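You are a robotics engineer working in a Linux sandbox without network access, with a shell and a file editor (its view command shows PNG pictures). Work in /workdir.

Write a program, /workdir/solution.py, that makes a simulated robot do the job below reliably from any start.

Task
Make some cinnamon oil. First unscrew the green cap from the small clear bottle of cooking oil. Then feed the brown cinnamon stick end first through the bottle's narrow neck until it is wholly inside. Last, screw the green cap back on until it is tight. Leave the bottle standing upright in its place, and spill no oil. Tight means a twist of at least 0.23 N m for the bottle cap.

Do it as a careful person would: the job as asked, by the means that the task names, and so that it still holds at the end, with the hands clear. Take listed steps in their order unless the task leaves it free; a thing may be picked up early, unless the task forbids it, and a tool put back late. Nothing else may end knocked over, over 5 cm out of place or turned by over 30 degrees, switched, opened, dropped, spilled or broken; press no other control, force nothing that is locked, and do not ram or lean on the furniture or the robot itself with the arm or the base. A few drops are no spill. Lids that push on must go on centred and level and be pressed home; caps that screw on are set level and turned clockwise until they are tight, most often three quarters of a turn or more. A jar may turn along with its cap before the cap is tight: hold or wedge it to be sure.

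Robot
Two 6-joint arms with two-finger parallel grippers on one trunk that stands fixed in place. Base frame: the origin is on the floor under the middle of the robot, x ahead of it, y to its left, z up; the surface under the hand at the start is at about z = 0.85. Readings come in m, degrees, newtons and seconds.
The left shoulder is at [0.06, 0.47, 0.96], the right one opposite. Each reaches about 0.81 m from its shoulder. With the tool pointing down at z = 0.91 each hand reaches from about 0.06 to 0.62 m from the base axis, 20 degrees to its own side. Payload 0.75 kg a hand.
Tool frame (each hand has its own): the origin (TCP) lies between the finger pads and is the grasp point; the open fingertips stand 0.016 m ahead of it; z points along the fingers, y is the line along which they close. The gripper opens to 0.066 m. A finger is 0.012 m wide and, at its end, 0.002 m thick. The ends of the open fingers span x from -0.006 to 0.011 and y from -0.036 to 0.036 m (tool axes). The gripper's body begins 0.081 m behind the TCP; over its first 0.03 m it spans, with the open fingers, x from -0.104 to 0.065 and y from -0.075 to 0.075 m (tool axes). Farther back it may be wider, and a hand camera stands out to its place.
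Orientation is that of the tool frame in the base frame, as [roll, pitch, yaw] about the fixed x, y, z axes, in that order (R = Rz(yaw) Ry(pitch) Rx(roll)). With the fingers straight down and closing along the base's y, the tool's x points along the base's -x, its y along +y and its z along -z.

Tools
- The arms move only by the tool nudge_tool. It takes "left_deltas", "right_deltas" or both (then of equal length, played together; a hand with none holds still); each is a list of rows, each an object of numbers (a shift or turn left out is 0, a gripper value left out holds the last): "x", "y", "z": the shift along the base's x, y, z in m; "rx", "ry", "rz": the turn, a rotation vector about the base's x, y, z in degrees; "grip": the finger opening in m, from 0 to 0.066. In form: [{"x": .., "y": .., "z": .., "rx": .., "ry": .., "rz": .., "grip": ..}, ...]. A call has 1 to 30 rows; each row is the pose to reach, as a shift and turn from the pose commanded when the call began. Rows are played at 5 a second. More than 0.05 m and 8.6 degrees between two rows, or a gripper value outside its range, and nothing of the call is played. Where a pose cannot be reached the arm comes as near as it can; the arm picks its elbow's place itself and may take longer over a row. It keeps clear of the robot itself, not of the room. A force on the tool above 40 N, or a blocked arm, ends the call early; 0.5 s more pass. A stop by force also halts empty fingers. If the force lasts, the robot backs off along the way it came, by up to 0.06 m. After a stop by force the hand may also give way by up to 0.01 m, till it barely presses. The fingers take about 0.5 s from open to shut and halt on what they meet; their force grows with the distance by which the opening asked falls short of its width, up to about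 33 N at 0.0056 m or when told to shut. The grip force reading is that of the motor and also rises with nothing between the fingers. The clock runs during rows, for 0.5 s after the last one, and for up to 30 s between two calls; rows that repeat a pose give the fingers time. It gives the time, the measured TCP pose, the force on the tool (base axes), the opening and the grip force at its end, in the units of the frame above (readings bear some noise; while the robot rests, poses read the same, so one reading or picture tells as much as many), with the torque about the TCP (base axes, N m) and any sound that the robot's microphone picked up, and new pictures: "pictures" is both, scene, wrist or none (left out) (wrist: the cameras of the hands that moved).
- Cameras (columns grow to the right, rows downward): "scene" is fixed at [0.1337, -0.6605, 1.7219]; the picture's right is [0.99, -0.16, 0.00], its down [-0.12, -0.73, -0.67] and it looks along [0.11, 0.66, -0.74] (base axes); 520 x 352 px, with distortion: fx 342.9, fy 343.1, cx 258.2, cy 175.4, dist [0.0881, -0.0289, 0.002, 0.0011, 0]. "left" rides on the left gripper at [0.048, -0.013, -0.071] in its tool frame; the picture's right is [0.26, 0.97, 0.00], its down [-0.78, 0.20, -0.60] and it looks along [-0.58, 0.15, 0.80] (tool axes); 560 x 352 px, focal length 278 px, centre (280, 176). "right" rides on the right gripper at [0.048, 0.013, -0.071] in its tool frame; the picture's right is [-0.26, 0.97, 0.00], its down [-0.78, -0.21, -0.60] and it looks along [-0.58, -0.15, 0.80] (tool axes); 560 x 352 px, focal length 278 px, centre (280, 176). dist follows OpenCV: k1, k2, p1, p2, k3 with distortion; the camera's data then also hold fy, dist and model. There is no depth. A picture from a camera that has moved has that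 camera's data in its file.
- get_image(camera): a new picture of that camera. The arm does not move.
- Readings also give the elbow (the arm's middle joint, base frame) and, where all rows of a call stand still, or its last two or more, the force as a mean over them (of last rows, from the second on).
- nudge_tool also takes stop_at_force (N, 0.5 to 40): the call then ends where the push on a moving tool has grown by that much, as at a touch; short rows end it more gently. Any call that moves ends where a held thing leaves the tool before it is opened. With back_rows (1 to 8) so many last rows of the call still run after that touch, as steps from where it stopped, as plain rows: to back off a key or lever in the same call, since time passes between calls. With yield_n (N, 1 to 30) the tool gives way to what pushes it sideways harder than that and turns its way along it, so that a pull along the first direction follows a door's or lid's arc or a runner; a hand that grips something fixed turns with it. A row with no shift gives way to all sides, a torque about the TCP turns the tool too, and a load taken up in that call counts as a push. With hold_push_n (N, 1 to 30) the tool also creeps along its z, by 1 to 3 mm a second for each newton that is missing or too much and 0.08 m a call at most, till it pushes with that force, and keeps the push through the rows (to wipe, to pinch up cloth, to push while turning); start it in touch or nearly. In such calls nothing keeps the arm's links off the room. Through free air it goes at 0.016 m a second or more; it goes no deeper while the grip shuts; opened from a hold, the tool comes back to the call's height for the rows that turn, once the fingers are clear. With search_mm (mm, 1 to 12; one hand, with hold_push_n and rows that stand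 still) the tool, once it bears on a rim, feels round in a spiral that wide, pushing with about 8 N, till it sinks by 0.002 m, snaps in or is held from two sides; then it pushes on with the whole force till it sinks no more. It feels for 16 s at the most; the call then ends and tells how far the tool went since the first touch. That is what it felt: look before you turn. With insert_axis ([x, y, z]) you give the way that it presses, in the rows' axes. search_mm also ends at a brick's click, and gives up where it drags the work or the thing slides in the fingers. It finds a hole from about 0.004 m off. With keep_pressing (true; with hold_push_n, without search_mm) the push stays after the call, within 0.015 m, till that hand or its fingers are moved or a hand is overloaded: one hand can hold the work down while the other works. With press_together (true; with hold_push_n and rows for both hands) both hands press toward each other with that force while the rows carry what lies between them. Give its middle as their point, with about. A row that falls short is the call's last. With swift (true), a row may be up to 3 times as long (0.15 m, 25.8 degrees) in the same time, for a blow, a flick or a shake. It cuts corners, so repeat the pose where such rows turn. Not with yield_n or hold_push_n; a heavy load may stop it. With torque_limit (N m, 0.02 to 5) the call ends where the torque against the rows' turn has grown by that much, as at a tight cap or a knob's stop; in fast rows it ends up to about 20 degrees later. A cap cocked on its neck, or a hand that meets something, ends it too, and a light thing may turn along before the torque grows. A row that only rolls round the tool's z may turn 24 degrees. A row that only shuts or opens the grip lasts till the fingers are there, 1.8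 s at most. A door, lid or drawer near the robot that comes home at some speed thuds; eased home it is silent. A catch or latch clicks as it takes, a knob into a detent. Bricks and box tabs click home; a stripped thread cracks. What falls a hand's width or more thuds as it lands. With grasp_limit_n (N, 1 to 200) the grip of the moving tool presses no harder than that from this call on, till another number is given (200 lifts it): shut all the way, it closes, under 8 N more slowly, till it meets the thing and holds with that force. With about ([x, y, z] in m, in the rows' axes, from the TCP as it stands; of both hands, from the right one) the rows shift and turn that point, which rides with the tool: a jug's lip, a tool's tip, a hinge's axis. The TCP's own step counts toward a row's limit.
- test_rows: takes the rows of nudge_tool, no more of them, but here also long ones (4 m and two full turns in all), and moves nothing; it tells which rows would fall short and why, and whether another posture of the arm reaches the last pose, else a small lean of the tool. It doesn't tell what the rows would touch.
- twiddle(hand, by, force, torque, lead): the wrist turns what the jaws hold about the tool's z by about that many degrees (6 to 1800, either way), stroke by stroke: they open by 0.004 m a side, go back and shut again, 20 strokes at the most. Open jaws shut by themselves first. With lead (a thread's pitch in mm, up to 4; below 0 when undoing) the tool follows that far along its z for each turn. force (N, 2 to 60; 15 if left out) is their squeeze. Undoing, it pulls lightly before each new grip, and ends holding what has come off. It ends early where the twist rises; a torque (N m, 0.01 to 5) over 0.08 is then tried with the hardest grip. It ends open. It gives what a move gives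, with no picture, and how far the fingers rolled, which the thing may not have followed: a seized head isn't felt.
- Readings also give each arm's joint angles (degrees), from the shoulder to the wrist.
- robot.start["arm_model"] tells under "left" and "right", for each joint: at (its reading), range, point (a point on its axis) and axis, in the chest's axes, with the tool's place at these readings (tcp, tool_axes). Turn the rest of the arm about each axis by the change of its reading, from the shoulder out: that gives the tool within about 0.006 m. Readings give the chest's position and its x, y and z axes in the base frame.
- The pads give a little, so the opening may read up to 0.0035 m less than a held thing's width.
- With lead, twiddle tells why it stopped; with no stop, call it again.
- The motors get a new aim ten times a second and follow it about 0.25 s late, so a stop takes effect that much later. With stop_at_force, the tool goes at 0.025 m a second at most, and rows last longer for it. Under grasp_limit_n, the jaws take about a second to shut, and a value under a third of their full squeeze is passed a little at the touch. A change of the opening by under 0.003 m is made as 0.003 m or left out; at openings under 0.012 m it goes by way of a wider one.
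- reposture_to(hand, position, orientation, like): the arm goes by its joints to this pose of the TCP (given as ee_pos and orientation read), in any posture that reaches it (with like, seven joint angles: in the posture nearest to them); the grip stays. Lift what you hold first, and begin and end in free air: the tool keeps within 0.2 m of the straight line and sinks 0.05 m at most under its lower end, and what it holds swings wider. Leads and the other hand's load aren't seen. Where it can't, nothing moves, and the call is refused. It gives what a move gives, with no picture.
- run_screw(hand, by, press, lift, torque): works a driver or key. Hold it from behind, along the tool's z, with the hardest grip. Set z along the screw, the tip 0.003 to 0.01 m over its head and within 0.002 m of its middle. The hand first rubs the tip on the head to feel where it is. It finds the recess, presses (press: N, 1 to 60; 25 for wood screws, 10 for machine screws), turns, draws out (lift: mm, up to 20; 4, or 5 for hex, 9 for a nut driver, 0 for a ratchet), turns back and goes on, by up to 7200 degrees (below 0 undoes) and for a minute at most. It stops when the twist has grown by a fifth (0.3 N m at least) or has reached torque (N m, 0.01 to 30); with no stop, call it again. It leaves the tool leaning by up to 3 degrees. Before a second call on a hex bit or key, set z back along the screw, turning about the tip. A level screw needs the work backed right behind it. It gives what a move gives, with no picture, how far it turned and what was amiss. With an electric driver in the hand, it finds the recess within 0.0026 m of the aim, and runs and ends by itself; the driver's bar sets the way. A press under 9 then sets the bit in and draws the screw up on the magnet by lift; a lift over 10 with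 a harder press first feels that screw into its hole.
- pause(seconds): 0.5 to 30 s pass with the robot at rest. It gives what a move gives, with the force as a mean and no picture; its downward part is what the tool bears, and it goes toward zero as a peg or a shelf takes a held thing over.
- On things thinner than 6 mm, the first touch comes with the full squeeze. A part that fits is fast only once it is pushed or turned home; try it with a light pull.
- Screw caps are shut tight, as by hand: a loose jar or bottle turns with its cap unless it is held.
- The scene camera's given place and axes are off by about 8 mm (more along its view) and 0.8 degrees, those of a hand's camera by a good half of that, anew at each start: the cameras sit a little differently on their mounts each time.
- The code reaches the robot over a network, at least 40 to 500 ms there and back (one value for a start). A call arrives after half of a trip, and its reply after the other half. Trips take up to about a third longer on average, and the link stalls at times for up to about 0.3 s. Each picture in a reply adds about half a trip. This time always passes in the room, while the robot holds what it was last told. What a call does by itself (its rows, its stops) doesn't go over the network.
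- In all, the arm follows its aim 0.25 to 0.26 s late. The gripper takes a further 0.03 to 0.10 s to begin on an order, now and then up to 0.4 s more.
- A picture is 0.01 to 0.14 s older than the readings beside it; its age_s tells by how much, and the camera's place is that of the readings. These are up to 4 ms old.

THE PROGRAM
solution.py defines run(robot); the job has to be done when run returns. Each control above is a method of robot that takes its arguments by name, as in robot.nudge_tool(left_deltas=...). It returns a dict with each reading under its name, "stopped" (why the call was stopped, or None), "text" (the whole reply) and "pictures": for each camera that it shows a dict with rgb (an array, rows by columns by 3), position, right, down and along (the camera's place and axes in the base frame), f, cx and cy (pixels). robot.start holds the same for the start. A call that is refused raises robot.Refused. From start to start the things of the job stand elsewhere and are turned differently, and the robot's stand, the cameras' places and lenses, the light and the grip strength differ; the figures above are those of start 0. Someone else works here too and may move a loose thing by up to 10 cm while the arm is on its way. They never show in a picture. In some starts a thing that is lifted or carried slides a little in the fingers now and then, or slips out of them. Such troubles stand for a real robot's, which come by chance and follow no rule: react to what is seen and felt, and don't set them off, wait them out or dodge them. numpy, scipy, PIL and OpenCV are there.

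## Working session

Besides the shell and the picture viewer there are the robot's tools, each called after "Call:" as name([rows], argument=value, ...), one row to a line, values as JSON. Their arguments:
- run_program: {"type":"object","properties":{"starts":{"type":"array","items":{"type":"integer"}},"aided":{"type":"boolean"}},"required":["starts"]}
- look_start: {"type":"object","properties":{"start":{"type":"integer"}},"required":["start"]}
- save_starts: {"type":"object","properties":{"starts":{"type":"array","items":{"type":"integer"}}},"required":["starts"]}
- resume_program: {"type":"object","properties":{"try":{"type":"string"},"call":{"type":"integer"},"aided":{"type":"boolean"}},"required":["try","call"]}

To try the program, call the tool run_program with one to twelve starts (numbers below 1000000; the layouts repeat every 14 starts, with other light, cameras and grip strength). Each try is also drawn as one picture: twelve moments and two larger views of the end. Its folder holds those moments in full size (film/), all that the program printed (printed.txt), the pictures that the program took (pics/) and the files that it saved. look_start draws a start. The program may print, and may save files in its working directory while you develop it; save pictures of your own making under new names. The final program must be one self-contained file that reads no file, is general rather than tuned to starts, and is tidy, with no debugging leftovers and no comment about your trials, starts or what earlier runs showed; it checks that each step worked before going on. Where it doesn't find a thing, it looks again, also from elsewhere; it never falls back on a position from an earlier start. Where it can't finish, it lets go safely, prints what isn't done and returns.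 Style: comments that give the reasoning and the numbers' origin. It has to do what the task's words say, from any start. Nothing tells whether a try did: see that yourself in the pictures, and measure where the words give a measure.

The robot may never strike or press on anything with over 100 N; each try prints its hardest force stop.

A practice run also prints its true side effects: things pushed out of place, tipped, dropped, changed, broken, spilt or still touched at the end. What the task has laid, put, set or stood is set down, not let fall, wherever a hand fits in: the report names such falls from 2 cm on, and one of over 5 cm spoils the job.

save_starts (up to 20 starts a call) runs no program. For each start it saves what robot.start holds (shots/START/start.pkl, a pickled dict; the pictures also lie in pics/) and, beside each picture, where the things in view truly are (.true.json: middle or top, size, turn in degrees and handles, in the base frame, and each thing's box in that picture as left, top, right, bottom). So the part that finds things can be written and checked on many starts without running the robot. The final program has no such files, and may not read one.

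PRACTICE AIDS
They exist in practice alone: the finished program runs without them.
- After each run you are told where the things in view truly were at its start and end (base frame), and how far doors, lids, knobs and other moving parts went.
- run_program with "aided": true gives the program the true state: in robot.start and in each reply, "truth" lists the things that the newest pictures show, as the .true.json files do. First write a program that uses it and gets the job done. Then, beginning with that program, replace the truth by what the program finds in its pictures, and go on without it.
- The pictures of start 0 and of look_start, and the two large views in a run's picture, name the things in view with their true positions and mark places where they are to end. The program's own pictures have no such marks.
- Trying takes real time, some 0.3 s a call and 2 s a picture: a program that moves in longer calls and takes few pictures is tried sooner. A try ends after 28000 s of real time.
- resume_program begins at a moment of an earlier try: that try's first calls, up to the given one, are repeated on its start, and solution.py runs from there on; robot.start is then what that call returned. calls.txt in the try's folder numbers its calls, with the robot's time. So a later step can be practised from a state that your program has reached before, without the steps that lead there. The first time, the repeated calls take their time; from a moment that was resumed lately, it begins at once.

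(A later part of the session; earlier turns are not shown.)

```bash
cd /workdir; for s in 45 46 62; do echo "== $s"; sed -n '/DROPPED/,$p' runs/035_start$s/dbg.txt | grep -v "go fine\|stage\|ring \|before bottle" | cut -c1-210 | head -48; done
```

```text
== 45
[227 190s] DROPPED coo(336,121,939 y96 t0) cin(383,91,856 y110 t123) bot(298,473,1154 y-45 t4)
[227 190s] TROUBLE test drop coo(336,121,939 y96 t0) cin(383,91,856 y110 t123) bot(298,473,1154 y-45 t4)
[227 190s] go left [  0. -19.  91.  -0. 109.   0.] 1 room 0.027
[230 192s] go right [ 65.  30. 111.  -0. -47.  -1.] 3 room 0.025
[236 198s] inside 0.0 0.0
[237 198s] stick guess [ 397.1 -280.4  855.5]
[237 198s] go right [ 29. -19. 120.  -0.  62.  -1.] 1 room 0.025
[241 202s] stick [] 0
[241 202s] go right [ 45. -36. 106.  -0.  90.  -1.] 1 room 0.027
[246 204s] stick guess [371.4  83.1 855.5]
[246 204s] go right [61. 30. 58. -0. 76. -1.] 1 room 0.027
[250 208s] stick [(array([375.7,  88.3, 855.5]), array([-0.3 ,  0.95,  0.  ]))] 0
[250 208s] go right [ 54.  36.  47.   7.  83. -32.] 1 room 0.027
[254 210s] stick [(array([375.9,  90.5, 855.5]), array([-0.33,  0.95,  0.  ]))] 1
[254 210s] go right [ 41.  57.  43.  49.  77. -94.] 1 room 0.010
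[258 212s] stick close [0. 0. 0.] 48 None coo(336,121,939 y96 t0) cin(383,91,856 y110 t123) bot(302,472,1155 y-45 t3)
[267 220s] down [ 2.1 -1.1  1.1] [0.3, -0.6, 0.9]
[269 223s] stick grip 0.0126 11.7 coo(328,118,939 y93 t0) cin(382,91,856 y121 t123) bot(302,472,1155 y-45 t3)
[273 228s] stick up 0.0122 None coo(326,117,939 y91 t0) cin(382,90,895 y122 t123) bot(303,472,1155 y-45 t3)
[273 228s] go right [ 57.  10. 119.  -0.   1.  -1.] 2 room 0.014
[274 229s] split
[275 231s] split
[277 233s] TROUBLE the right hand cannot reach [ 0.33  -0.06   0.882] on a straight way coo(320,112,939 y79 t0) cin(340,-51,903 y56 t127) bot(303,472,1155 y-45 t3)
[277 233s] go left [  0. -19.  91.  -0. 109.   0.] 1 room 0.027
[278 235s] Traceback (most recent call last):
  File "solution.py", line 1609, in run
    try: (_resume if 'RESUME' in globals() else _run)(_Spy(robot))
         ~~~~~~~~~~~~~~~~~~~~~~~~~~~~~~~~~~~~~~~~~~~~^^^^^^^^^^^^^
  File "solution.py", line 1547, in run
    if attempt(job, step, name):
       ~~~~~~~^^^^^^^^^^^^^^^^^
  File "solution.py", line 1535, in attempt
    step(job)
    ~~~~^^^^^
  File "solution.py", line 1491, in put_stick_in
    view = self.face_bottle()
  File "solution.py", line 1026, in face_bottle
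    self.empty_right_hand()
    ~~~~~~~~~~~~~~~~~~~~~^^
  File "solution.py", line 940, in empty_right_hand
    if self.beside_bottle(p + arm.load @ R.T) < 0.02:
       ~~~~~~~~~~~~~~~~~~^^^^^^^^^^^^^^^^^^^^
  File "solution.py", line 869, in beside_bottle
    return np.hypot(np.maximum(beside, 0), np.maximum(points[:, 2] - CAP_Z - CAP_H / 2, 0)).min()
           ~~~~~~~~~~~~~~~~~~~~~~~~~~~~~~~~~~~~~~~~~~~~~~~~~~~~~~~~~~~~~~~~~~~~~~~~~~~~~~~~~~~~^^
    return umr_minimum(a, axis, None, out, keepdims, initial, where)
ValueError: zero-size array to reduction operation minimum which has no identity
== 46
[153 143s] DROPPED coo(336,114,939 y50 t0) cin(79,175,52 y170 t57) bot(298,472,1155 y-90 t2)
[153 143s] TROUBLE test drop coo(336,114,939 y50 t0) cin(79,175,52 y170 t57) bot(298,472,1155 y-90 t2)
[153 143s] go left [ -0. -19.  91.   0. 109.   0.] 1 room 0.027
[156 146s] go right [ 65.  29. 113.  -0. -49.  -3.] 3 room 0.025
[162 151s] inside 0.0 0.0
[163 151s] stick guess [ 467.9 -152.9  855.5]
[163 151s] go right [38.  5. 95. -0. 64. -3.] 2 room 0.024
[168 156s] stick [] 0
[168 156s] go right [ 45. -36. 107.  -0.  89.  -3.] 1 room 0.027
[172 159s] stick guess [ 646.6 -415.5  855.5]
[172 159s] go right [ 5. 19. 75. -0. 69. -3.] 1 room 0.027
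[176 162s] stick [] 0
[177 162s] go right [ 75. -36. 107.  -0.  89.  -3.] 1 room 0.027
[182 165s] go right [70.  6. 69. -0. 86. -3.] 1 room 0.027
[187 168s] go right [45.  6. 69. -0. 86. -3.] 1 room 0.027
[192 170s] go right [20. -5. 81. -0. 84. -3.] 1 room 0.027
[197 173s] go right [ 10. -41. 110.  -0.  92.  -3.] 1 room 0.027
[202 176s] go right [ 65.  29. 113.  -0. -49.  -3.] 2 room 0.025
[211 186s] bottle grip 0.0497 32.4 coo(337,114,939 y50 t0) bot(302,470,1157 y-90 t2)
[273 227s] set down [ 449.5 -149.3  934.4] 0.0497 coo(454,-151,939 y24 t0) bot(302,470,1156 y-90 t2)
[284 236s] TROUBLE the cinnamon stick was not found within reach coo(454,-151,939 y24 t0) bot(302,470,1156 y-90 t2)
[284 236s] go left [ -0. -19.  91.   0. 109.   0.] 1 room 0.027
[288 238s] inside 0.0 0.0
[289 238s] stick guess [ 467.9 -152.9  855.5]
[289 238s] go right [38.  5. 95. -0. 64. -3.] 3 room 0.025
[295 245s] stick [] 0
[295 245s] go right [ 45. -36. 107.  -0.  89.  -3.] 1 room 0.027
[299 247s] stick guess [ 646.2 -402.5  855.5]
[299 247s] go right [ 7. 20. 74. -0. 69. -3.] 1 room 0.027
[303 250s] stick [] 0
[304 250s] go right [ 75. -36. 107.  -0.  89.  -3.] 1 room 0.027
[309 254s] go right [70.  6. 69. -0. 86. -3.] 1 room 0.027
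[314 256s] go right [45.  6. 69. -0. 86. -3.] 1 room 0.027
[319 259s] go right [20. -5. 81. -0. 84. -3.] 1 room 0.027
[324 261s] go right [ 10. -41. 110.  -0.  92.  -3.] 1 room 0.027
[328 264s] stick guess [ 650.5 -419.3  855.5]
[328 264s] go right [ 5. 20. 74. -0. 70. -3.] 1 room 0.027
[332 267s] stick [] 0
[333 267s] go right [ 39.  14. 145.  -0. -65.  -3.] 3 room 0.025
[341 276s] TROUBLE the cinnamon stick was not found within reach coo(454,-151,939 y24 t0) bot(298,471,1155 y-90 t2)
[341 276s] go left [ -0. -19.  91.   0. 109.   0.] 1 room 0.027
[345 278s] inside 0.0 0.0
[346 278s] stick guess [ 467.9 -152.9  855.5]
[346 278s] go right [38.  5. 95. -0. 64. -3.] 3 room 0.025
[352 285s] stick [] 0
[352 285s] go right [ 45. -36. 107.  -0.  89.  -3.] 1 room 0.027
[356 287s] stick guess [ 647.2 -406.4  855.5]
[356 287s] go right [ 6. 20. 74. -0. 69. -3.] 1 room 0.027
== 62
[217 213s] DROPPED coo(337,111,939 y166 t0) cin(246,180,856 y-11 t180) bot(297,468,1155 y26 t3)
[217 213s] TROUBLE test drop coo(337,111,939 y166 t0) cin(246,180,856 y-11 t180) bot(297,468,1155 y26 t3)
[217 213s] go left [ -0. -19.  91.   0. 109.  -0.] 1 room 0.027
[220 216s] go right [ 66.  29. 112.  -3. -46.  -2.] 3 room 0.025
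[226 222s] inside 0.0 0.0
[227 222s] stick guess [402.4 -40.  855.5]
[227 222s] go right [51. 11. 86. -3. 68. -2.] 2 room 0.024
[232 228s] stick [] 0
[232 228s] go right [ 45. -36. 107.  -3.  92.  -2.] 1 room 0.027
[236 231s] stick guess [493.6 180.2 892.5]
[236 231s] go right [56. 50. 24. -3. 75. -2.] 1 room 0.025
[240 235s] stick [] 0
[241 235s] go right [ 75. -36. 107.  -3.  92.  -2.] 1 room 0.025
[245 240s] stick guess [226.9 192.7 855.5]
[245 240s] go right [76. 47. 27. -3. 92. -2.] 1 room 0.027
[249 243s] stick [(array([233.1, 186.8, 855.5]), array([ 0.98, -0.19, -0.  ]))] 0
[249 243s] go right [ 64.  27.  72.  18.  57. -46.] 2 room 0.021
[254 248s] stick [(array([235.4, 186.9, 855.5]), array([-0.99,  0.17,  0.  ])), (array([553.9, 327. , 855.5]), array([ 0.76,  0.65, -0.  ]))] 1
[254 248s] go right [ 90.  45.  67. -56.  50.  82.] 2 room 0.010
[259 253s] stick close [0. 0. 0.] 48 None coo(337,111,939 y166 t0) cin(246,180,856 y-11 t180) bot(301,468,1157 y26 t2)
[268 261s] down [-1.   0.1 -0.9] [-0.2, -3.7, -0.9]
[270 265s] stick grip 0.0133 14.1 coo(337,111,939 y166 t0) cin(245,181,856 y35 t176) bot(301,468,1157 y26 t2)
[274 269s] stick up 0.0133 None coo(337,111,939 y166 t0) cin(245,182,897 y34 t176) bot(301,468,1157 y26 t2)
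[274 269s] go right [ 57.  10. 120.  -3.   3.  -2.] 3 room 0.021
[277 275s] TROUBLE the right hand cannot reach [ 0.33  -0.06   0.882] on a straight way coo(338,111,939 y167 t0) cin(339,-63,908 y55 t136) bot(302,468,1156 y26 t2)
[277 275s] go left [ -0. -19.  91.   0. 109.  -0.] 1 room 0.027
[278 276s] Traceback (most recent call last):
  File "solution.py", line 1609, in run
    try: (_resume if 'RESUME' in globals() else _run)(_Spy(robot))
         ~~~~~~~~~~~~~~~~~~~~~~~~~~~~~~~~~~~~~~~~~~~~^^^^^^^^^^^^^
  File "solution.py", line 1547, in run
    if attempt(job, step, name):
       ~~~~~~~^^^^^^^^^^^^^^^^^
  File "solution.py", line 1535, in attempt
    step(job)
    ~~~~^^^^^
  File "solution.py", line 1491, in put_stick_in
    view = self.face_bottle()
  File "solution.py", line 1026, in face_bottle
    self.empty_right_hand()
    ~~~~~~~~~~~~~~~~~~~~~^^
  File "solution.py", line 940, in empty_right_hand
    if self.beside_bottle(p + arm.load @ R.T) < 0.02:
       ~~~~~~~~~~~~~~~~~~^^^^^^^^^^^^^^^^^^^^
  File "solution.py", line 869, in beside_bottle
    return np.hypot(np.maximum(beside, 0), np.maximum(points[:, 2] - CAP_Z - CAP_H / 2, 0)).min()
           ~~~~~~~~~~~~~~~~~~~~~~~~~~~~~~~~~~~~~~~~~~~~~~~~~~~~~~~~~~~~~~~~~~~~~~~~~~~~~~~~~~~~^^
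```

```bash
cd /workdir; for s in 48 55 39; do echo "== $s"; sed -n '/DROPPED/,/screw_on/p' runs/035_start$s/dbg.txt | grep -v "go fine\|stage\|ring \|before bottle\|go left\|inside" | cut -c1-170 | sed 's/bot(.*//' | grep -v "go right\|stick \[\]" | head -40; done
```

```text
== 48
[238 220s] DROPPED coo(342,114,939 y170 t0) cin(435,98,856 y126 t123) 
[238 220s] TROUBLE test drop coo(342,114,939 y170 t0) cin(435,98,856 y126 t123) 
[248 229s] stick guess [436.4 120.6 855.5]
[254 237s] stick [(array([427.9, 108.3, 855.5]), array([-0.6,  0.8,  0. ]))] 0
[258 240s] stick [(array([425.7, 104.8, 855.5]), array([-0.59,  0.81,  0.  ]))] 1
[272 256s] bottle grip 0.0496 32.5 coo(342,114,939 y170 t0) cin(435,98,856 y126 t123) 
[340 307s] set down [ 449.7 -149.7  934.2] 0.0496 coo(453,-160,939 y144 t1) cin(435,98,856 y126 t123) 
[349 315s] TROUBLE the cinnamon stick was not found within reach coo(455,-159,939 y144 t0) cin(435,98,856 y126 t123) 
[359 323s] stick guess [426.8 106.6 855.5]
[364 329s] stick [(array([425. , 105.7, 855.5]), array([-0.59,  0.8 ,  0.  ]))] 0
[368 332s] stick [(array([425.2, 105.4, 855.5]), array([-0.59,  0.81,  0.  ]))] 1
[373 336s] stick close [ 1.7 -0.9 -0. ] 36 None coo(455,-159,939 y144 t0) cin(435,98,856 y126 t123) 
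[386 348s] down [ 1.4 -0.9  2.8] [-12.7, -16.5, -2.0]
[387 351s] STOPPED nudge_tool stopped in row 4 (right hand): the held thing left the tool; the commanded pose is now the measured one
[387 351s] TROUBLE stopped in row 4 (right hand): the held thing left the tool; the commanded pose is now the measured one coo(455,-159,939 y144 t0) cin(436,99,856 y121 t
[406 372s] stick guess [425.1 105.6 855.5]
[411 379s] stick [(array([425.6, 107.1, 855.5]), array([-0.53,  0.85,  0.  ]))] 0
[415 381s] stick [(array([425.9, 106.1, 855.5]), array([-0.52,  0.85,  0.  ]))] 1
[419 384s] stick close [ 1.3 -1.2 -0. ] 36 None coo(455,-159,939 y144 t0) cin(435,99,856 y121 t123) 
[436 400s] down [0.7 0.8 5. ] [9.0, 11.5, 0.3]
[438 403s] stick grip 0.0102 14.0 coo(455,-159,939 y144 t0) cin(437,101,857 y90 t89) 
[442 408s] stick up 0.0102 None coo(455,-159,939 y144 t0) cin(438,99,893 y90 t90) 
[452 422s] stick guess [330. -60. 850.]
[456 424s] stick [(array([333. , -51.1, 855.5]), array([0.55, 0.84, 0.  ]))] 0
[460 427s] stick [(array([333.1, -52. , 855.5]), array([0.55, 0.84, 0.  ]))] 1
[464 430s] stick close [ 0.2  0.1 -0. ] 10 [0.5451 0.8384 0.    ] coo(455,-159,939 y144 t0) cin(341,-58,856 y56 t57) 
[473 438s] down [-0.7 -1.5  0.2] [-5.9, -7.8, -2.5]
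[475 442s] stick grip 0.0122 12.3 coo(455,-159,939 y144 t0) cin(341,-58,856 y56 t58) 
[477 444s] stick up 0.0122 [0.5451 0.8384 0.    ] coo(455,-159,939 y144 t0) cin(340,-58,892 y56 t58) 
[477 444s] ===== feed_stick call 235
[491 459s] stick fit [-3.7 -0.9  1. ] 0.6 coo(455,-159,939 y144 t0) cin(454,-160,1098 y-86 t90) 
[504 468s] stick fit [-2.6 -0.   0.5] 0.3 coo(455,-159,939 y144 t0) cin(456,-159,1088 y-174 t90) 
[520 480s] in 3.8 [2.7 0.4 5.8] coo(455,-159,939 y144 t0) cin(459,-159,1071 y-17 t91) 
[522 484s] deep 54.5 [ 4.1  1.  19.5] coo(454,-159,939 y143 t0) cin(460,-159,1070 y-3 t92) 
[528 490s] dropped coo(454,-158,939 y143 t0) cin(458,-157,941 y13 t109) 
[536 499s] ===== screw_on call 263
== 55
[211 184s] DROPPED coo(350,115,939 y161 t0) cin(385,167,856 y-86 t0) 
[211 184s] TROUBLE test drop coo(350,115,939 y161 t0) cin(385,167,856 y-86 t0) 
[221 192s] stick guess [391.8 165.1 855.5]
[227 198s] stick [(array([541.6, 110.7, 855.5]), array([ 0.9 ,  0.45, -0.  ]))] 0
[232 202s] stick [(array([363. , 177.1, 855.5]), array([-0.1 ,  0.99,  0.  ]))] 0
[237 206s] stick guess [ 423.7 -160.1  855.5]
[246 211s] stick guess [392.  165.5 855.5]
[250 214s] stick [(array([536.5, 108.3, 855.5]), array([ 0.9 ,  0.44, -0.  ])), (array([363.6, 251.7, 855.5]), array([0.24, 0.97, 0.  ]))] 0
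[255 218s] stick [(array([362.8, 176.8, 855.5]), array([-0.1 ,  0.99,  0.  ]))] 0
[265 225s] stick guess [392.  165.1 855.5]
[269 228s] stick [(array([540. , 110.3, 855.5]), array([ 0.9 ,  0.44, -0.  ]))] 0
[274 232s] stick [(array([363. , 176.2, 855.5]), array([-0.11,  0.99,  0.  ]))] 0
[284 238s] stick guess [392.  165.5 855.5]
[288 241s] stick [(array([537.7, 109.7, 855.5]), array([ 0.9 ,  0.44, -0.  ])), (array([365.5, 257.8, 855.5]), array([0.26, 0.97, 0.  ]))] 0
[293 245s] stick [(array([363. , 176.5, 855.5]), array([-0.1 ,  0.99,  0.  ]))] 0
[303 252s] stick guess [366.5 148.8 855.5]
[308 255s] stick guess [392.  165.1 855.5]
[313 259s] stick [(array([530.1, 105.1, 855.5]), array([ 0.9 ,  0.44, -0.  ]))] 0
[318 262s] stick [(array([363. , 176.2, 855.5]), array([-0.1,  1. ,  0. ]))] 0
[329 270s] stick guess [391.9 165.1 855.5]
[333 273s] stick [(array([548. , 114.7, 855.5]), array([ 0.9 ,  0.44, -0.  ]))] 0
[338 277s] stick [(array([363.2, 178.7, 855.5]), array([-0.11,  0.99,  0.  ]))] 0
[350 286s] stick guess [392.  165.5 855.5]
[354 290s] stick [(array([547.4, 114.4, 855.5]), array([ 0.89,  0.45, -0.  ]))] 0
[359 294s] stick [(array([363.2, 178.8, 855.5]), array([-0.11,  0.99,  0.  ]))] 0
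[377 312s] bottle grip 0.0499 33.1 coo(351,115,939 y161 t0) cin(385,167,856 y-86 t0) 
[437 351s] set down [ 449.8 -150.3  934.2] 0.0499 coo(464,-162,939 y135 t1) cin(385,167,856 y-86 t0) 
[450 361s] TROUBLE the cinnamon stick was not found within reach coo(465,-161,939 y135 t0) cin(385,167,856 y-86 t0) 
[457 364s] stick guess [392.  165.1 855.5]
[462 370s] stick [(array([362.5, 176.8, 855.5]), array([-0.08,  1.  ,  0.  ]))] 0
[466 372s] stick [(array([363.9, 176.6, 855.5]), array([-0.09,  1.  ,  0.  ])), (array([357.4, 121.8, 892.5]), array([0., 0., 1.]))] 1
[470 375s] stick close [0. 0. 0.] 48 None coo(465,-161,939 y135 t0) cin(385,167,856 y-86 t0) 
[479 382s] down [ 0.5 -0.6  2.8] [-14.4, -20.7, -1.0]
[481 385s] stick grip 0.013 14.9 coo(465,-161,939 y135 t0) cin(386,168,855 y-86 t0) 
[491 395s] stick up 0.013 None coo(465,-161,939 y135 t0) cin(384,168,893 y-86 t0) 
[491 395s] split
[492 397s] STOPPED reposture_to stopped (right hand): the held thing left the tool; the commanded pose is now the measured one
[492 397s] TROUBLE stopped (right hand): the held thing left the tool; the commanded pose is now the measured one coo(465,-161,939 y135 t0) cin(410,119,856 y-106 t0) 
[504 407s] stick guess [415.8 118.2 855.5]
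[509 414s] stick [(array([387.7, 127.9, 855.5]), array([0.26, 0.97, 0.  ])), (array([371.9,  98.4, 892.5]), array([0., 0., 1.]))] 0
== 39
[279 257s] DROPPED coo(329,123,939 y36 t0) cin(244,27,856 y-74 t57) 
[279 257s] TROUBLE test drop coo(329,123,939 y36 t0) cin(244,27,856 y-74 t57) 
[289 267s] stick guess [ 422.3 -115.3  855.5]
[298 275s] stick guess [243.4  18.7 855.5]
[302 278s] stick [(array([244.2,  25.9, 855.5]), array([-0.25,  0.97,  0.  ]))] 0
[306 281s] stick [(array([244.4,  25.1, 855.5]), array([-0.26,  0.97,  0.  ])), (array([238.5,  -6.3, 892.5]), array([0., 0., 1.]))] 1
[310 284s] stick close [ 0.6 -0.1 -0. ] 25 [-0.2558  0.9667  0.    ] coo(329,123,939 y36 t0) cin(244,27,856 y-74 t57) 
[321 294s] down [-0.5  0.6  0.8] [6.0, 10.4, 1.3]
[323 297s] stick grip 0.0123 12.1 coo(329,123,939 y36 t0) cin(243,27,857 y-74 t57) 
[325 300s] stick up 0.0123 [-0.2558  0.9667  0.    ] coo(329,123,939 y36 t0) cin(244,27,893 y-74 t57) 
[325 300s] ===== feed_stick call 162
[325 300s] split
[341 317s] stick fit [-8.3  3.5  0.8] 1.8 coo(329,123,939 y36 t0) cin(331,122,1099 y153 t89) 
[354 326s] stick fit [ 0.5 -0.5  0.1] 0.9 coo(329,123,939 y36 t0) cin(327,122,1093 y-97 t90) 
[366 336s] in 1.2 [ 1.5  0.6 -1. ] coo(329,123,939 y36 t0) cin(329,123,1063 y-174 t89) 
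[368 339s] deep 53.6 [ 1.1  0.3 -2.2] coo(329,123,939 y36 t0) cin(329,122,1019 y-167 t90) 
[374 346s] dropped coo(329,123,939 y36 t0) cin(327,119,943 y53 t99) 
[379 351s] ===== screw_on call 188
```

```bash
cd /workdir; grep -h -A3 "\] in " runs/029_*/dbg.txt runs/030_*/dbg.txt runs/034_*/dbg.txt runs/035_*/dbg.txt | grep "\] in \|deep" | sed 's/bot(.*//; s/^\[[^]]*\]//' | paste - - | cut -c1-200; sed -n '/feed_stick call/,/dropped/p' runs/035_start48/dbg.txt | cut -c1-200
```

```text
 in 0.5 [ 1.1 -0.  -1.5] coo(320,129,939 y-89 t0) cin(321,129,1062 y35 t90) 	 deep 53.1 [ 1.9 -0.1  0.5] coo(320,129,939 y-89 t0) cin(322,129,1021 y90 t90) 
 in 1.3 [1.4 0.1 0.7] coo(332,120,939 y180 t0) cin(332,121,1066 y143 t90) 	 deep 53.8 [ 0.5 -0.2 -1.4] coo(332,120,939 y180 t0) cin(331,120,1020 y131 t89) 
 in 0.6 [-0.5  1.  -1.7] coo(330,123,939 y35 t0) cin(329,124,1063 y-179 t91) 	 deep 55.2 [-0.6  0.9 -2.5] coo(330,123,939 y35 t0) cin(329,123,1018 y-169 t91) 
 in 3.8 [-1.4 -1.7  6.1] coo(327,121,939 y-60 t0) cin(324,121,1071 y-4 t90) 	 deep 52.3 [ 0.5 -0.1 -3.1] coo(326,121,939 y-60 t1) cin(326,122,1019 y-50 t89) 
 in 1.1 [-0.4 -0.2  0.1] coo(351,112,939 y161 t0) cin(350,111,1065 y43 t91) 	 deep 54.2 [-0.2  0.  -0.3] coo(351,112,939 y161 t0) cin(350,111,1020 y42 t91) 
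 in 1.1 [ 0.3 -0.9 -1.7] coo(331,126,939 y-153 t0) cin(331,124,1062 y136 t90) 	 deep 50.6 [ 0.3 -0.5  1.6] coo(331,126,939 y-153 t0) cin(331,125,1025 y117 t90) 
 in 0.9 [-0.3 -0.9  0.5] coo(342,116,939 y157 t0) cin(342,115,1064 y83 t91) 	 deep 52.6 [-0.  -0.5  1.7] coo(342,116,939 y157 t0) cin(343,115,1023 y87 t91) 
 in 0.1 [-0.  -0.4  0.3] coo(325,122,939 y-153 t0) cin(326,124,1064 y-120 t89) 	 deep 51.7 [-0.7 -0.9 -0.2] coo(325,122,939 y-153 t0) cin(325,123,1022 y-108 t89) 
 in 0.3 [ 0.4  0.  -0.9] coo(335,119,939 y97 t0) cin(336,120,1064 y-84 t89) 	 deep 55.8 [ 0.9  0.4 -1.1] coo(335,119,939 y97 t0) cin(337,120,1018 y-85 t89) 
 in 1.0 [ 0.1 -0.7 -0.8] coo(336,114,939 y50 t0) cin(335,113,1065 y-76 t91) 	 deep 53.9 [ 0.5 -1.1 -0.2] coo(336,114,939 y50 t0) cin(336,113,1022 y-91 t91) 
 in 0.1 [ 0.8 -0.1  0.5] coo(326,127,939 y126 t0) cin(327,126,1065 y88 t91) 	 deep 57.8 [ 0.1 -0.8  0.2] coo(326,127,939 y126 t0) cin(327,125,1017 y104 t91) 
 in 0.2 [-0.5  0.4  2.2] coo(340,111,939 y165 t0) cin(340,112,1067 y-20 t90) 	 deep 54.9 [0.2 0.2 2.8] coo(340,111,939 y165 t0) cin(341,111,1022 y-23 t90) 
 in 0.0 [ 0.2 -0.1  2.5] coo(319,131,939 y-87 t0) cin(319,130,1067 y59 t91) 	 deep 55.4 [-0.6 -0.6  2.2] coo(319,131,939 y-87 t0) cin(318,130,1021 y47 t90) 
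 in 1.0 [0.4 0.4 1.9] coo(325,124,939 y-35 t0) cin(326,127,1066 y-129 t90) 	 deep 51.1 [ 1.1 -0.2  0.4] coo(325,124,939 y-35 t0) cin(326,126,1023 y-133 t90) 
 in 0.3 [0.6 0.3 1.9] coo(333,119,939 y-180 t0) cin(332,120,1067 y-164 t90) 	 deep 56.0 [ 1.6 -0.1  2.5] coo(333,119,939 y-180 t0) cin(332,120,1022 y-142 t90) 
 in 0.6 [-0.5 -1.1  6.6] coo(328,123,939 y-62 t0) cin(328,122,1071 y73 t91) 	 deep 54.9 [-0.1 -0.4  3.9] coo(328,123,939 y-62 t0) cin(328,123,1023 y84 t91) 
 in 0.7 [-0.4  0.   0.5] coo(351,113,939 y161 t0) cin(351,113,1065 y38 t90) 	 deep 54.4 [-1.  -0.7 -2.6] coo(351,113,939 y161 t0) cin(350,112,1017 y32 t90) 
 in 0.4 [-0.1 -0.1  0.3] coo(341,117,939 y160 t0) cin(340,116,1065 y29 t90) 	 deep 55.5 [0.2 0.2 1.8] coo(341,117,939 y160 t0) cin(341,116,1021 y33 t89) 
 in 0.4 [-0.1 -0.9  1.6] coo(328,124,939 y127 t0) cin(328,123,1065 y75 t91) 	 deep 57.0 [-0.5 -0.9 -1.1] coo(328,124,939 y127 t0) cin(328,122,1015 y87 t90) 
 in 1.2 [0.9 1.5 0.3] coo(329,123,939 y-62 t0) cin(330,125,1065 y26 t90) 	 deep 52.2 [ 1.2  1.1 -0.4] coo(329,123,939 y-62 t0) cin(330,125,1022 y17 t90) 
 in 0.1 [ 1.1 -0.5  0. ] coo(326,124,939 y159 t0) cin(327,125,1064 y-100 t90) 	 deep 54.2 [ 1.2  0.  -2.2] coo(326,124,939 y159 t0) cin(327,126,1018 y-105 t90) 
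 in 0.5 [-0.3  0.2  0.2] coo(321,132,939 y-87 t0) cin(321,132,1065 y29 t90) 	 deep 56.2 [ 0.8 -0.8 -1.7] coo(321,132,939 y-87 t0) cin(322,131,1017 y39 t90) 
 in 0.9 [-0.7 -0.3  1.7] coo(340,120,939 y159 t0) cin(340,119,1066 y1 t90) 	 deep 53.1 [ 0.2 -0.1  2.1] coo(340,120,939 y159 t0) cin(341,119,1023 y44 t90) 
 in 0.2 [ 0.4 -1.7  2.5] coo(318,130,939 y-87 t0) cin(319,128,1067 y42 t91) 	 deep 57.0 [-2.  -1.6  0.9] coo(318,130,939 y-87 t0) cin(317,127,1019 y40 t91) 
 in 1.1 [0.5 0.3 2.7] coo(323,123,939 y-31 t0) cin(324,125,1069 y-123 t90) 	 deep 54.5 [1.  0.4 1. ] coo(323,123,939 y-31 t0) cin(324,125,1022 y-99 t90) 
 in 1.4 [-0.8 -1.3  2.3] coo(340,117,939 y-31 t0) cin(339,117,1067 y74 t90) 	 deep 51.1 [ 0.3 -0.9  0.6] coo(340,117,939 y-31 t0) cin(340,117,1024 y45 t90) 
 in 2.1 [-2.1 -1.1  4.2] coo(333,117,939 y180 t0) cin(330,117,1070 y167 t90) 	 deep 55.4 [-0.4 -0.2  4.2] coo(333,117,939 y180 t0) cin(331,118,1025 y172 t90) 
 in 1.5 [-0.9 -1.  -0.3] coo(331,125,939 y35 t0) cin(329,124,1066 y-149 t90) 	 deep 56.6 [-0.3 -0.4  0.2] coo(331,125,939 y35 t0) cin(329,125,1019 y-142 t90) 
 in 0.0 [-0.3  0.5 -0.1] coo(327,123,939 y-62 t0) cin(328,123,1065 y113 t91) 	 deep 51.8 [0.5 0.1 2. ] coo(327,123,939 y-62 t0) cin(328,123,1025 y102 t91) 
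 in 0.9 [0.7 0.4 1.1] coo(320,131,939 y-87 t0) cin(322,129,1067 y100 t93) 	 deep 57.8 [-0.   0.3  0. ] coo(320,131,939 y-87 t0) cin(321,128,1018 y106 t92) 
 in 1.2 [ 1.5  0.6 -1. ] coo(329,123,939 y36 t0) cin(329,123,1063 y-174 t89) 	 deep 53.6 [ 1.1  0.3 -2.2] coo(329,123,939 y36 t0) cin(329,122,1019 y-167 t90) 
 in 3.8 [2.7 0.4 5.8] coo(455,-159,939 y144 t0) cin(459,-159,1071 y-17 t91) 	 deep 54.5 [ 4.1  1.  19.5] coo(454,-159,939 y143 t0) cin(460,-159,1070 y-3 t92) 
 in 0.2 [ 0.2 -0.4  1.3] coo(465,-161,939 y135 t0) cin(464,-162,1072 y-112 t91) 	 deep 59.3 [-1.1 -0.1  0.1] coo(465,-161,939 y135 t0) cin(463,-162,1022 y-107 t91) 
[229 206s] ===== feed_stick call 108
[229 206s] go right [42. 12. 94. 87. 52. 75.] 1 room 0.027
[232 212s] go fine right [ 0.1  0.7 -5.6] 0.6 [  8.1  23.7 -38.2 -11.7  -6.3  19.6] [ 0.1   0.19  0.35 -0.34 -0.28  0.  ]
[234 214s] go fine right [-0.1  0.8 -2.9] 0.3 [-0.1 -0.2 -0.3  0.3  0.3 -0. ] [ 0.12  0.1   0.21 -0.09 -0.3  -0.23]
[235 216s] SOUND heard: thud
[238 220s] DROPPED coo(342,114,939 y170 t0) cin(435,98,856 y126 t123) bot(297,467,1157 y28 t2)
[238 220s] TROUBLE test drop coo(342,114,939 y170 t0) cin(435,98,856 y126 t123) bot(297,467,1157 y28 t2)
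[238 220s] go left [ -0. -19.  91.   0. 109.  -0.] 1 room 0.027
[241 223s] go right [ 65.  30. 111.  -3. -46.  -3.] 3 room 0.025
[247 229s] ring [0.3329 0.1225 1.0116] 0.91
[247 229s] before bottle [ 332.9  122.5 1011.6] moved 0.1 coo(342,114,939 y170 t0) cin(435,98,856 y126 t123) bot(300,469,1158 y28 t2)
[247 229s] inside 0.0 0.0
[248 229s] stick guess [436.4 120.6 855.5]
[248 229s] go right [58. 35. 54. -3. 69. -3.] 3 room 0.025
[254 237s] stick [(array([427.9, 108.3, 855.5]), array([-0.6,  0.8,  0. ]))] 0
[254 237s] go right [ 49.  37.  50.  10.  74. -37.] 1 room 0.027
[258 240s] stick [(array([425.7, 104.8, 855.5]), array([-0.59,  0.81,  0.  ]))] 1
[258 240s] go right [ 65.  30. 111.  -3. -46.  -3.] 3 room 0.025
[264 247s] ring [0.3328 0.1224 1.0115] 0.92
[264 247s] before bottle [ 332.8  122.4 1011.5] moved 0.1 coo(342,114,939 y170 t0) cin(435,98,856 y126 t123) bot(301,469,1158 y28 t2)
[266 250s] go fine right [-0.9 -0.9 -3. ] 0.3 [ -0.    9.4 -17.8  -0.4   8.2   0.3] [ 0.07  0.09  0.32  0.15 -0.13 -0.15]
[268 252s] go fine right [0.5 1.9 2.1] 0.2 [-0.1 -0.1 -0.3 -0.2  0.1  0.1] [ 0.01  0.09 -0.54 -0.12  0.23  0.19]
[270 254s] go fine right [-0.2  0.6  0.3] 0.2 [-0.  -0.1  0.5  0.1 -0.2 -0.2] [ 0.01  0.04 -0.13 -0.12  0.06 -0.03]
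[272 256s] bottle grip 0.0496 32.5 coo(342,114,939 y170 t0) cin(435,98,856 y126 t123) bot(301,469,1158 y28 t2)
[277 259s] go fine right [ -0.7  -0.3 -10.9] 1.0 [ 0.  -1.9 -0.  -0.   1.9  0. ] [ 0.02  0.89  0.08 -0.17  0.04  0.18]
[279 261s] go fine right [-0.  -0.2  1.1] 0.2 [-0.  -0.9 -0.1  0.2 -0.  -0.2] [-0.06 -0.14  0.05 -0.28  0.02  0.09]
[282 262s] stage 0.71 [332.8 122.1 951. ] coo(342,114,955 y170 t0) cin(435,98,856 y126 t123) bot(301,469,1158 y28 t2)
[284 264s] go fine right [-0.6 -1.7 -0. ] 0.3 [-2.5 -3.2  6.6  0.3 -3.4 -0.1] [ 0.06 -0.28  0.46  0.41 -0.05 -0.1 ]
[287 265s] stage 0.66 [346.9  86.6 949.9] coo(355,78,954 y167 t0) cin(435,98,856 y126 t123) bot(301,469,1158 y28 t2)
[289 268s] go fine right [ 0.9  1.6 -0.7] 0.3 [-2.8 -2.7  5.5 -0.4 -3.   0.1] [-0.05  0.35 -0.47 -0.23  0.08 -0.07]
[292 269s] stage 0.66 [363.3  55.7 949.2] coo(371,47,954 y165 t0) cin(435,98,856 y126 t123) bot(302,469,1158 y28 t2)
[294 271s] go fine right [ 0.5 -1.5  2. ] 0.2 [-2.9 -3.   5.8  0.1 -2.8  0.1] [-0.18 -0.48  0.22 -0.22  0.38  0.22]
[297 272s] stage 0.63 [377.3  18.7 952.2] coo(384,9,957 y162 t0) cin(435,98,856 y126 t123) bot(302,469,1158 y28 t2)
[299 275s] go fine right [-1.6  1.4 -2.3] 0.2 [-3.  -1.9  4.6  0.2 -2.7 -0.2] [ 0.3   0.28 -0.06  0.32 -0.02 -0.23]
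[302 276s] stage 0.68 [389.9 -12.5 947.7] coo(396,-22,952 y158 t0) cin(435,98,856 y126 t123) bot(302,469,1158 y28 t2)
[304 278s] go fine right [0.3 0.2 4.3] 0.5 [-3.6 -2.4  4.3 -0.3 -2.2  0.2] [-0.07 -0.4  -0.05 -0.23 -0.05  0.16]
[306 280s] go fine right [-1.1 -1.4 -0.9] 0.2 [ 0.1  0.4  0.1  0.2  0.  -0.2] [-0.07 -0.13  0.39 -0.26 -0.12  0.16]
[309 281s] stage 0.67 [405.3 -49.1 949.6] coo(411,-59,954 y155 t0) cin(435,98,856 y126 t123) bot(302,469,1158 y28 t2)
[311 284s] go fine right [2.6 1.  0.8] 0.5 [-3.5 -1.7  3.3  0.2 -1.6 -0.2] [-0.11  0.38 -0.53  0.08 -0.27  0.04]
[314 285s] stage 0.62 [423.  -80.7 950.7] coo(428,-90,955 y151 t0) cin(435,98,856 y126 t123) bot(302,469,1158 y28 t2)
[316 287s] go fine right [-0.7  0.3  4.1] 0.3 [-3.7 -2.   3.6 -0.1 -1.3 -0. ] [ 0.13 -0.56  0.08  0.16  0.14 -0.03]
[318 289s] go fine right [-0.6  0.4 -2.6] 0.4 [-0.1  0.6 -0.1 -0.2 -0.1  0. ] [ 0.08  0.24  0.02  0.03  0.08 -0.17]
[321 290s] stage 0.6 [ 434.8 -115.6  948. ] coo(439,-126,953 y148 t0) cin(435,98,856 y126 t123) bot(302,469,1158 y28 t2)
[323 292s] go fine right [ 0.9 -1.4 -3.7] 0.5 [-4.  -1.5  2.5 -0.  -1.2  0.1] [-0.27  0.43  0.03 -0.26 -0.08 -0.11]
[325 294s] go fine right [-0.6  0.2  0.7] 0.2 [ 0.3 -0.4 -0.   0.3  0.1  0.1] [ 0.17 -0.16  0.06  0.36  0.1  -0.31]
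[328 295s] stage 0.65 [ 449.5 -149.9  951.4] coo(453,-160,956 y144 t0) cin(435,98,856 y126 t123) bot(302,469,1158 y28 t2)
[330 297s] go fine right [-0.4  0.   1.9] 0.5 [ 0.   0.7  0.  -0.  -0.8  0. ] [ 0.1  -0.11  0.09  0.22 -0.42 -0.02]
[332 299s] go fine right [-0.5  0.1  0.1] 0.2 [-0.1  0.9 -0.1 -0.2 -0.3  0. ] [ 0.07  0.04  0.08  0.1  -0.29 -0.01]
[334 301s] go fine right [-0.6  0.1  1. ] 0.1 [-0.1  0.7 -0.1 -0.1 -0.4  0. ] [ 0.06 -0.23  0.09  0.    0.13  0.01]
[336 303s] go fine right [-0.6  0.3  2. ] 0.2 [-0.1  1.  -0.1 -0.  -0.9 -0. ] [ 0.03 -0.34  0.07 -0.11  0.19 -0.03]
[338 305s] go fine right [-0.3  0.3  4.5] 0.6 [-0.   1.1 -0.1  0.1 -0.9  0. ] [-0.05 -0.51  0.06 -0.31 -0.09 -0.02]
[340 307s] go fine right [0.2 0.2 6.8] 1.0 [ 0.   1.3 -0.1  0.3 -0.6  0. ] [-0.07 -0.65  0.03 -0.2  -0.37 -0.02]
[340 307s] set down [ 449.7 -149.7  934.2] 0.0496 coo(453,-160,939 y144 t1) cin(435,98,856 y126 t123) bot(302,469,1158 y28 t2)
[344 312s] go fine right [-0.1  1.8  4.4] 0.6 [ 0.1 -8.2 15.9  0.1 -7.7  0. ] [ 0.33 -0.51 -0.18  0.33  0.14 -0.2 ]
[346 314s] go fine right [-1.1  0.4  0.2] 0.2 [-0.6  0.1 -1.4 -0.7  2.6  0.6] [ 0.07 -0.12  0.12 -0.15  0.02 -0.05]
[349 315s] ring [ 0.4513 -0.1485  1.0112] 0.95
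[349 315s] before bottle [ 451.3 -148.5 1011.2] moved 2.0 coo(455,-159,939 y144 t0) cin(435,98,856 y126 t123) bot(302,469,1157 y28 t2)
[349 315s] TROUBLE the cinnamon stick was not found within reach coo(455,-159,939 y144 t0) cin(435,98,856 y126 t123) bot(302,469,1157 y28 t2)
[349 315s] go left [ -0. -19.  91.   0. 109.  -0.] 1 room 0.027
[352 318s] go fine right [ 0.1 -0.4  1.9] 0.2 [-0.1  0.4 -0.5  0.1  0.5  0. ] [ 0.02 -0.37  0.04  0.16  0.2  -0.04]
[354 320s] go fine right [0.7 1.4 1.6] 0.3 [-0.   0.4 -0.  -0.2 -0.2  0. ] [-0.08 -0.08 -0.29 -0.42  0.17  0.19]
[356 322s] go fine right [ 0.6 -0.6  1.1] 0.2 [ 0.1  0.1  0.3  0.4 -0.2 -0.2] [-0.12 -0.11 -0.01 -0.04 -0.06  0.  ]
[359 323s] ring [ 0.4512 -0.1487  1.0108] 0.95
[359 323s] before bottle [ 451.2 -148.7 1010.8] moved 0.2 coo(455,-159,939 y144 t0) cin(435,98,856 y126 t123) bot(299,468,1155 y28 t2)
[359 323s] inside 0.0 0.0
[359 323s] stick guess [426.8 106.6 855.5]
[359 323s] go right [58. 47. 26. -3. 91. -3.] 2 room 0.026
[364 329s] stick [(array([425. , 105.7, 855.5]), array([-0.59,  0.8 ,  0.  ]))] 0
[364 329s] go right [ 49.  36.  52.  10.  73. -38.] 1 room 0.025
[368 332s] stick [(array([425.2, 105.4, 855.5]), array([-0.59,  0.81,  0.  ]))] 1
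[368 332s] go right [ 46.  47.  55.  29.  58. -65.] 2 room 0.023
[373 336s] stick close [ 1.7 -0.9 -0. ] 36 None coo(455,-159,939 y144 t0) cin(435,98,856 y126 t123) bot(298,468,1155 y28 t3)
[375 339s] go fine right [ 0.9 -1.1 -3.7] 0.4 [  3.2  10.6 -18.2  -3.    4.9   7.5] [-0.11  0.45 -0.32 -0.14  0.24 -0.19]
[377 340s] go fine right [ 0.5 -1.1 -9.4] 0.5 [ 0.1 -0.5  0.3  0.1 -0.2  0.2] [-0.02  0.39  0.87 -0.09 -0.9  -0.17]
[379 342s] go fine right [ 0.   0.2 -1.5] 0.4 [ 0.  -0.4 -0.9  0.1  0.9  0.2] [-0.03  0.39 -0.5   0.05  0.32  0.32]
[384 346s] go fine right [-1.2 -0.2  3.7] 0.2 [ 0.9  4.1 -5.4 -0.7  0.5  1.3] [ 0.05 -0.66  0.65  0.09 -0.05 -0.17]
[386 348s] go fine right [ 1.4 -0.9  2.8] 0.2 [-0.1  0.6 -0.6 -0.1  0.   0.2] [-0.12 -0.23 -0.07 -0.12  0.16  0.04]
[386 348s] down [ 1.4 -0.9  2.8] [-12.7, -16.5, -2.0]
[387 351s] STOPPED nudge_tool stopped in row 4 (right hand): the held thing left the tool; the commanded pose is now the measured one
[387 351s] TROUBLE stopped in row 4 (right hand): the held thing left the tool; the commanded pose is now the measured one coo(455,-159,939 y144 t0) cin(436,99,856 y121 t125) bot(297,468,1156 y28 t3)
[387 351s] go left [ -0. -19.  91.   0. 109.  -0.] 1 room 0.027
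[392 358s] go fine right [ 0.8  2.8 17. ] 1.6 [ -3.2 -14.   15.6   1.7   0.2  -4. ] [ 0.02 -0.71 -1.39  0.26  0.52  0.21]
[394 360s] go fine right [-0.5  0.4 12.5] 0.9 [-0.   0.7  1.4 -0.3 -0.5 -0.2] [ 0.02 -0.74 -0.81 -0.09  0.81  0.13]
[396 362s] go fine right [-0.5  0.1  7.2] 0.5 [-0.   0.7  0.8  0.1 -0.8 -0.1] [ 0.02 -0.73  0.15  0.05 -0.01  0.19]
[396 362s] go right [ 39.  14. 144.  -3. -63.  -3.] 3 room 0.025
[401 370s] go fine right [0.3 0.3 1.5] 0.3 [-0.3  0.4  0.  -0.7 -0.2  0.3] [-0.16 -0.19 -0.08 -0.43  0.1  -0.04]
[403 371s] go fine right [ 0.5 -0.2  0.7] 0.3 [ 0.2  0.2  0.1  0.4 -0.1  0. ] [ 0.06 -0.15 -0.06  0.27  0.22  0.07]
[406 372s] ring [ 0.451  -0.1485  1.0109] 0.95
[406 372s] before bottle [ 451.  -148.5 1010.9] moved 0.2 coo(455,-159,939 y144 t0) cin(435,99,856 y121 t123) bot(301,468,1158 y28 t2)
[406 372s] inside 0.0 0.0
[406 372s] stick guess [425.1 105.6 855.5]
[406 372s] go right [58. 46. 29. -3. 90. -3.] 2 room 0.026
[411 379s] stick [(array([425.6, 107.1, 855.5]), array([-0.53,  0.85,  0.  ]))] 0
[411 379s] go right [ 49.  36.  51.  10.  74. -38.] 1 room 0.027
[415 381s] stick [(array([425.9, 106.1, 855.5]), array([-0.52,  0.85,  0.  ]))] 1
[415 381s] go right [ 47.  45.  59.  28.  53. -61.] 1 room 0.022
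[419 384s] stick close [ 1.3 -1.2 -0. ] 36 None coo(455,-159,939 y144 t0) cin(435,99,856 y121 t123) bot(301,468,1158 y28 t2)
[421 387s] go fine right [ 0.3 -0.3 -3.4] 0.4 [  3.   10.1 -17.3  -3.    4.6   7.1] [ 0.02  0.42 -0.3  -0.26  0.15  0.15]
[423 388s] go fine right [ 0.9  0.5 -3.1] 0.2 [-0.  -0.4  0.3  0.3 -0.2 -0.2] [-0.    0.41 -0.22 -0.07 -0.24  0.13]
[425 390s] go fine right [-1.  -0.7 -5.1] 0.5 [ 0.  -0.4  0.2  0.1  0.2 -0.1] [ 0.05  0.36  0.08 -0.11  0.09 -0.03]
[427 392s] go fine right [-1.1 -1.  -5.8] 0.4 [-0.  -0.4 -0.1  0.1 -0.1  0. ] [ 0.03  0.02  0.98  0.13 -0.65 -0.16]
[429 394s] go fine right [-0.3  0.1  0.9] 0.2 [-0.  -0.  -1.  -0.1  0.7  0.2] [ 0.05  0.04 -0.31 -0.23  0.34  0.15]
[434 398s] go fine right [0.2 0.4 6.8] 0.6 [ 0.7  4.2 -4.8 -0.3  0.1  1.1] [-0.03 -0.67  0.2   0.17 -0.01 -0.3 ]
[436 400s] go fine right [0.7 0.8 5. ] 0.6 [ 0.   0.7 -0.2 -0.2  0.   0.3] [-0.08 -0.02 -0.77  0.18  0.53 -0.31]
[436 400s] down [0.7 0.8 5. ] [9.0, 11.5, 0.3]
[438 403s] stick grip 0.0102 14.0 coo(455,-159,939 y144 t0) cin(437,101,857 y90 t89) bot(301,468,1158 y28 t2)
[440 406s] go fine right [1.9 0.4 5.6] 0.7 [ 0.  -0.8 -6.  -1.7  6.2  3.4] [-0.18  0.19 -1.25  0.18  0.62 -0.25]
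[442 408s] go fine right [ 1.2 -2.  -4.2] 0.4 [ 0.2 -0.2  1.3 -0.2 -0.6  0.3] [-0.18  0.11  0.45 -0.01 -0.09 -0.23]
[442 408s] stick up 0.0102 None coo(455,-159,939 y144 t0) cin(438,99,893 y90 t90) bot(302,468,1158 y28 t2)
[442 408s] go right [ 57.  12. 110.  -3.  22.  -3.] 2 room 0.027
[446 414s] go fine right [-0.6  1.3  2.5] 0.2 [-0.1  4.6  2.2  0.6 -6.8 -0.5] [ 0.12 -0.22 -0.18  0.17  0.22  0.01]
[448 417s] go fine right [1.5 0.6 3.6] 0.7 [-0.1  1.7  0.8 -0.2 -2.3 -0. ] [-0.12 -0.35  0.05  0.13 -0.4  -0.31]
[452 422s] go fine right [-0.4 -0.4 -2.3] 0.3 [ 0.  -9.3  4.4  0.   4.9 -0. ] [-0.09  0.22  0.13  0.77 -0.14 -0.88]
[452 422s] stick guess [330. -60. 850.]
[452 422s] go right [ 57.   1. 101.  -3.  63.  -3.] 1 room 0.027
[456 424s] stick [(array([333. , -51.1, 855.5]), array([0.55, 0.84, 0.  ]))] 0
[456 424s] go right [ 48.   5.  94.   6.  68. -39.] 1 room 0.027
[460 427s] stick [(array([333.1, -52. , 855.5]), array([0.55, 0.84, 0.  ]))] 1
[460 427s] go right [57. 18. 93. -3. 59. -3.] 1 room 0.027
[464 430s] stick close [ 0.2  0.1 -0. ] 10 [0.5451 0.8384 0.    ] coo(455,-159,939 y144 t0) cin(341,-58,856 y56 t57) bot(302,468,1157 y28 t2)
[466 433s] go fine right [0.7 1.6 1. ] 0.5 [ 0.   4.3 -0.1  0.  -4.3  0.3] [ 0.05 -0.06 -0.04 -0.04 -0.4  -0.11]
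[471 436s] go fine right [-0.4 -1.   0.4] 0.2 [-0.   2.3  0.5  0.  -2.6  0.1] [-0.   -0.12  0.1  -0.07  0.19  0.22]
[473 438s] go fine right [-0.7 -1.5  0.2] 0.4 [ 0.   0.1 -0.1  0.1 -0.2 -0.2] [-0.01 -0.09  0.07 -0.08  0.39  0.21]
[473 438s] down [-0.7 -1.5  0.2] [-5.9, -7.8, -2.5]
[475 442s] stick grip 0.0122 12.3 coo(455,-159,939 y144 t0) cin(341,-58,856 y56 t58) bot(302,468,1157 y28 t2)
[477 444s] go fine right [-0.7  0.1 -4.6] 0.6 [-0.  -3.2 -3.2  0.   6.4 -0. ] [ 0.07  0.63 -0.12  0.02  0.09  0.04]
[477 444s] stick up 0.0122 [0.5451 0.8384 0.    ] coo(455,-159,939 y144 t0) cin(340,-58,892 y56 t58) bot(302,468,1157 y28 t2)
[477 444s] ===== feed_stick call 235
[477 444s] go right [  4. -11. 122.  86.  64.  69.] 2 room 0.027
[479 449s] go left [46. 43. 27. 28. 68. 52.] 1 room 0.027
[482 454s] go fine right [-1.5 -1.  -0.3] 0.4 [ 17.1  11.5 -12.3   6.1 -15.6   0.2] [ 0.06 -0.46  0.37 -0.4  -0.4   0.31]
[485 455s] ring [ 0.442  -0.1572  1.0112] 0.99
[486 455s] go left [ 69.  42.  27. -33.  68. 126.] 1 room 0.027
[490 459s] ring [ 0.4429 -0.1576  1.0114] 1.0
[491 459s] stick fit [-3.7 -0.9  1. ] 0.6 coo(455,-159,939 y144 t0) cin(454,-160,1098 y-86 t90) bot(386,-101,1126 y76 t51)
[493 461s] go fine right [-0.3  0.8 -1.8] 0.4 [-0.2  1.4  0.6  1.5  0.7 -1.9] [ 0.16  0.1   0.04 -0.2  -0.2  -0.14]
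[495 463s] go fine right [0.1 0.6 1.3] 0.4 [-0.2 -0.1 -0.   0.2  0.2  0.1] [ 0.02  0.05 -0.16  0.17  0.17 -0.25]
[498 464s] ring [ 0.443  -0.1578  1.0117] 1.0
[499 464s] go left [46. 43. 27. 28. 68. 52.] 1 room 0.027
[503 468s] ring [ 0.442  -0.1581  1.0115] 0.99
[504 468s] stick fit [-2.6 -0.   0.5] 0.3 coo(455,-159,939 y144 t0) cin(456,-159,1088 y-174 t90) bot(449,-55,1142 y25 t53)
[506 470s] go fine right [-0.9 -0.9 -0.7] 0.3 [ 0.   0.2  0.7  0.9 -0.1 -1.4] [-0.01 -0.25  0.45  0.28 -0.15 -0.18]
[508 472s] go fine right [ 0.4  0.2 -1.4] 0.5 [ 0.   0.2 -0.4 -0.3  0.2  0.2] [-0.02  0.18 -0.24 -0.67  0.03  0.39]
[510 473s] go fine right [-0.2 -0.6  3.7] 0.5 [ 0.  -0.2  0.2  0.7 -0.  -0.4] [-0.06 -0.33 -0.14 -0.02  0.01  0.02]
[512 475s] go fine right [-1.  -0.9  0.1] 0.2 [ 0.1  0.3  0.1  0.  -0.  -0. ] [-0.03 -0.26  0.36  0.27 -0.04 -0.28]
[514 477s] go fine right [-0.3 -0.8 -2.9] 0.4 [ 0.   0.3 -0.4 -0.3  0.   0.3] [-0.09  0.08  0.38  0.16  0.06 -0.08]
[516 479s] go fine right [2.9 0.5 6. ] 1.0 [ 0.1  1.3  1.6  2.9  0.4 -4.5] [-0.05  0.05 -0.8   0.34  0.01 -0.33]
[519 480s] ring [ 0.4418 -0.1578  1.0114] 0.95
[520 480s] in 3.8 [2.7 0.4 5.8] coo(455,-159,939 y144 t0) cin(459,-159,1071 y-17 t91) bot(450,-56,1141 y25 t53)
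[522 484s] go fine right [ 4.1  1.  19.5] 2.6 [  0.1   4.3   4.9   6.7   2.  -10.5] [-0.11 -0.83 -1.48  0.83  0.49  0.2 ]
[522 484s] deep 54.5 [ 4.1  1.  19.5] coo(454,-159,939 y143 t0) cin(460,-159,1070 y-3 t92) bot(450,-56,1141 y25 t53)
[528 490s] go fine right [4.  0.1 1.5] 0.5 [-10.6  -8.7   8.4  -7.4   8.6   2.8] [-0.1   0.52 -0.83 -0.02  0.03 -0.24]
[528 490s] dropped coo(454,-158,939 y143 t0) cin(458,-157,941 y13 t109) bot(450,-56,1141 y25 t53)
```

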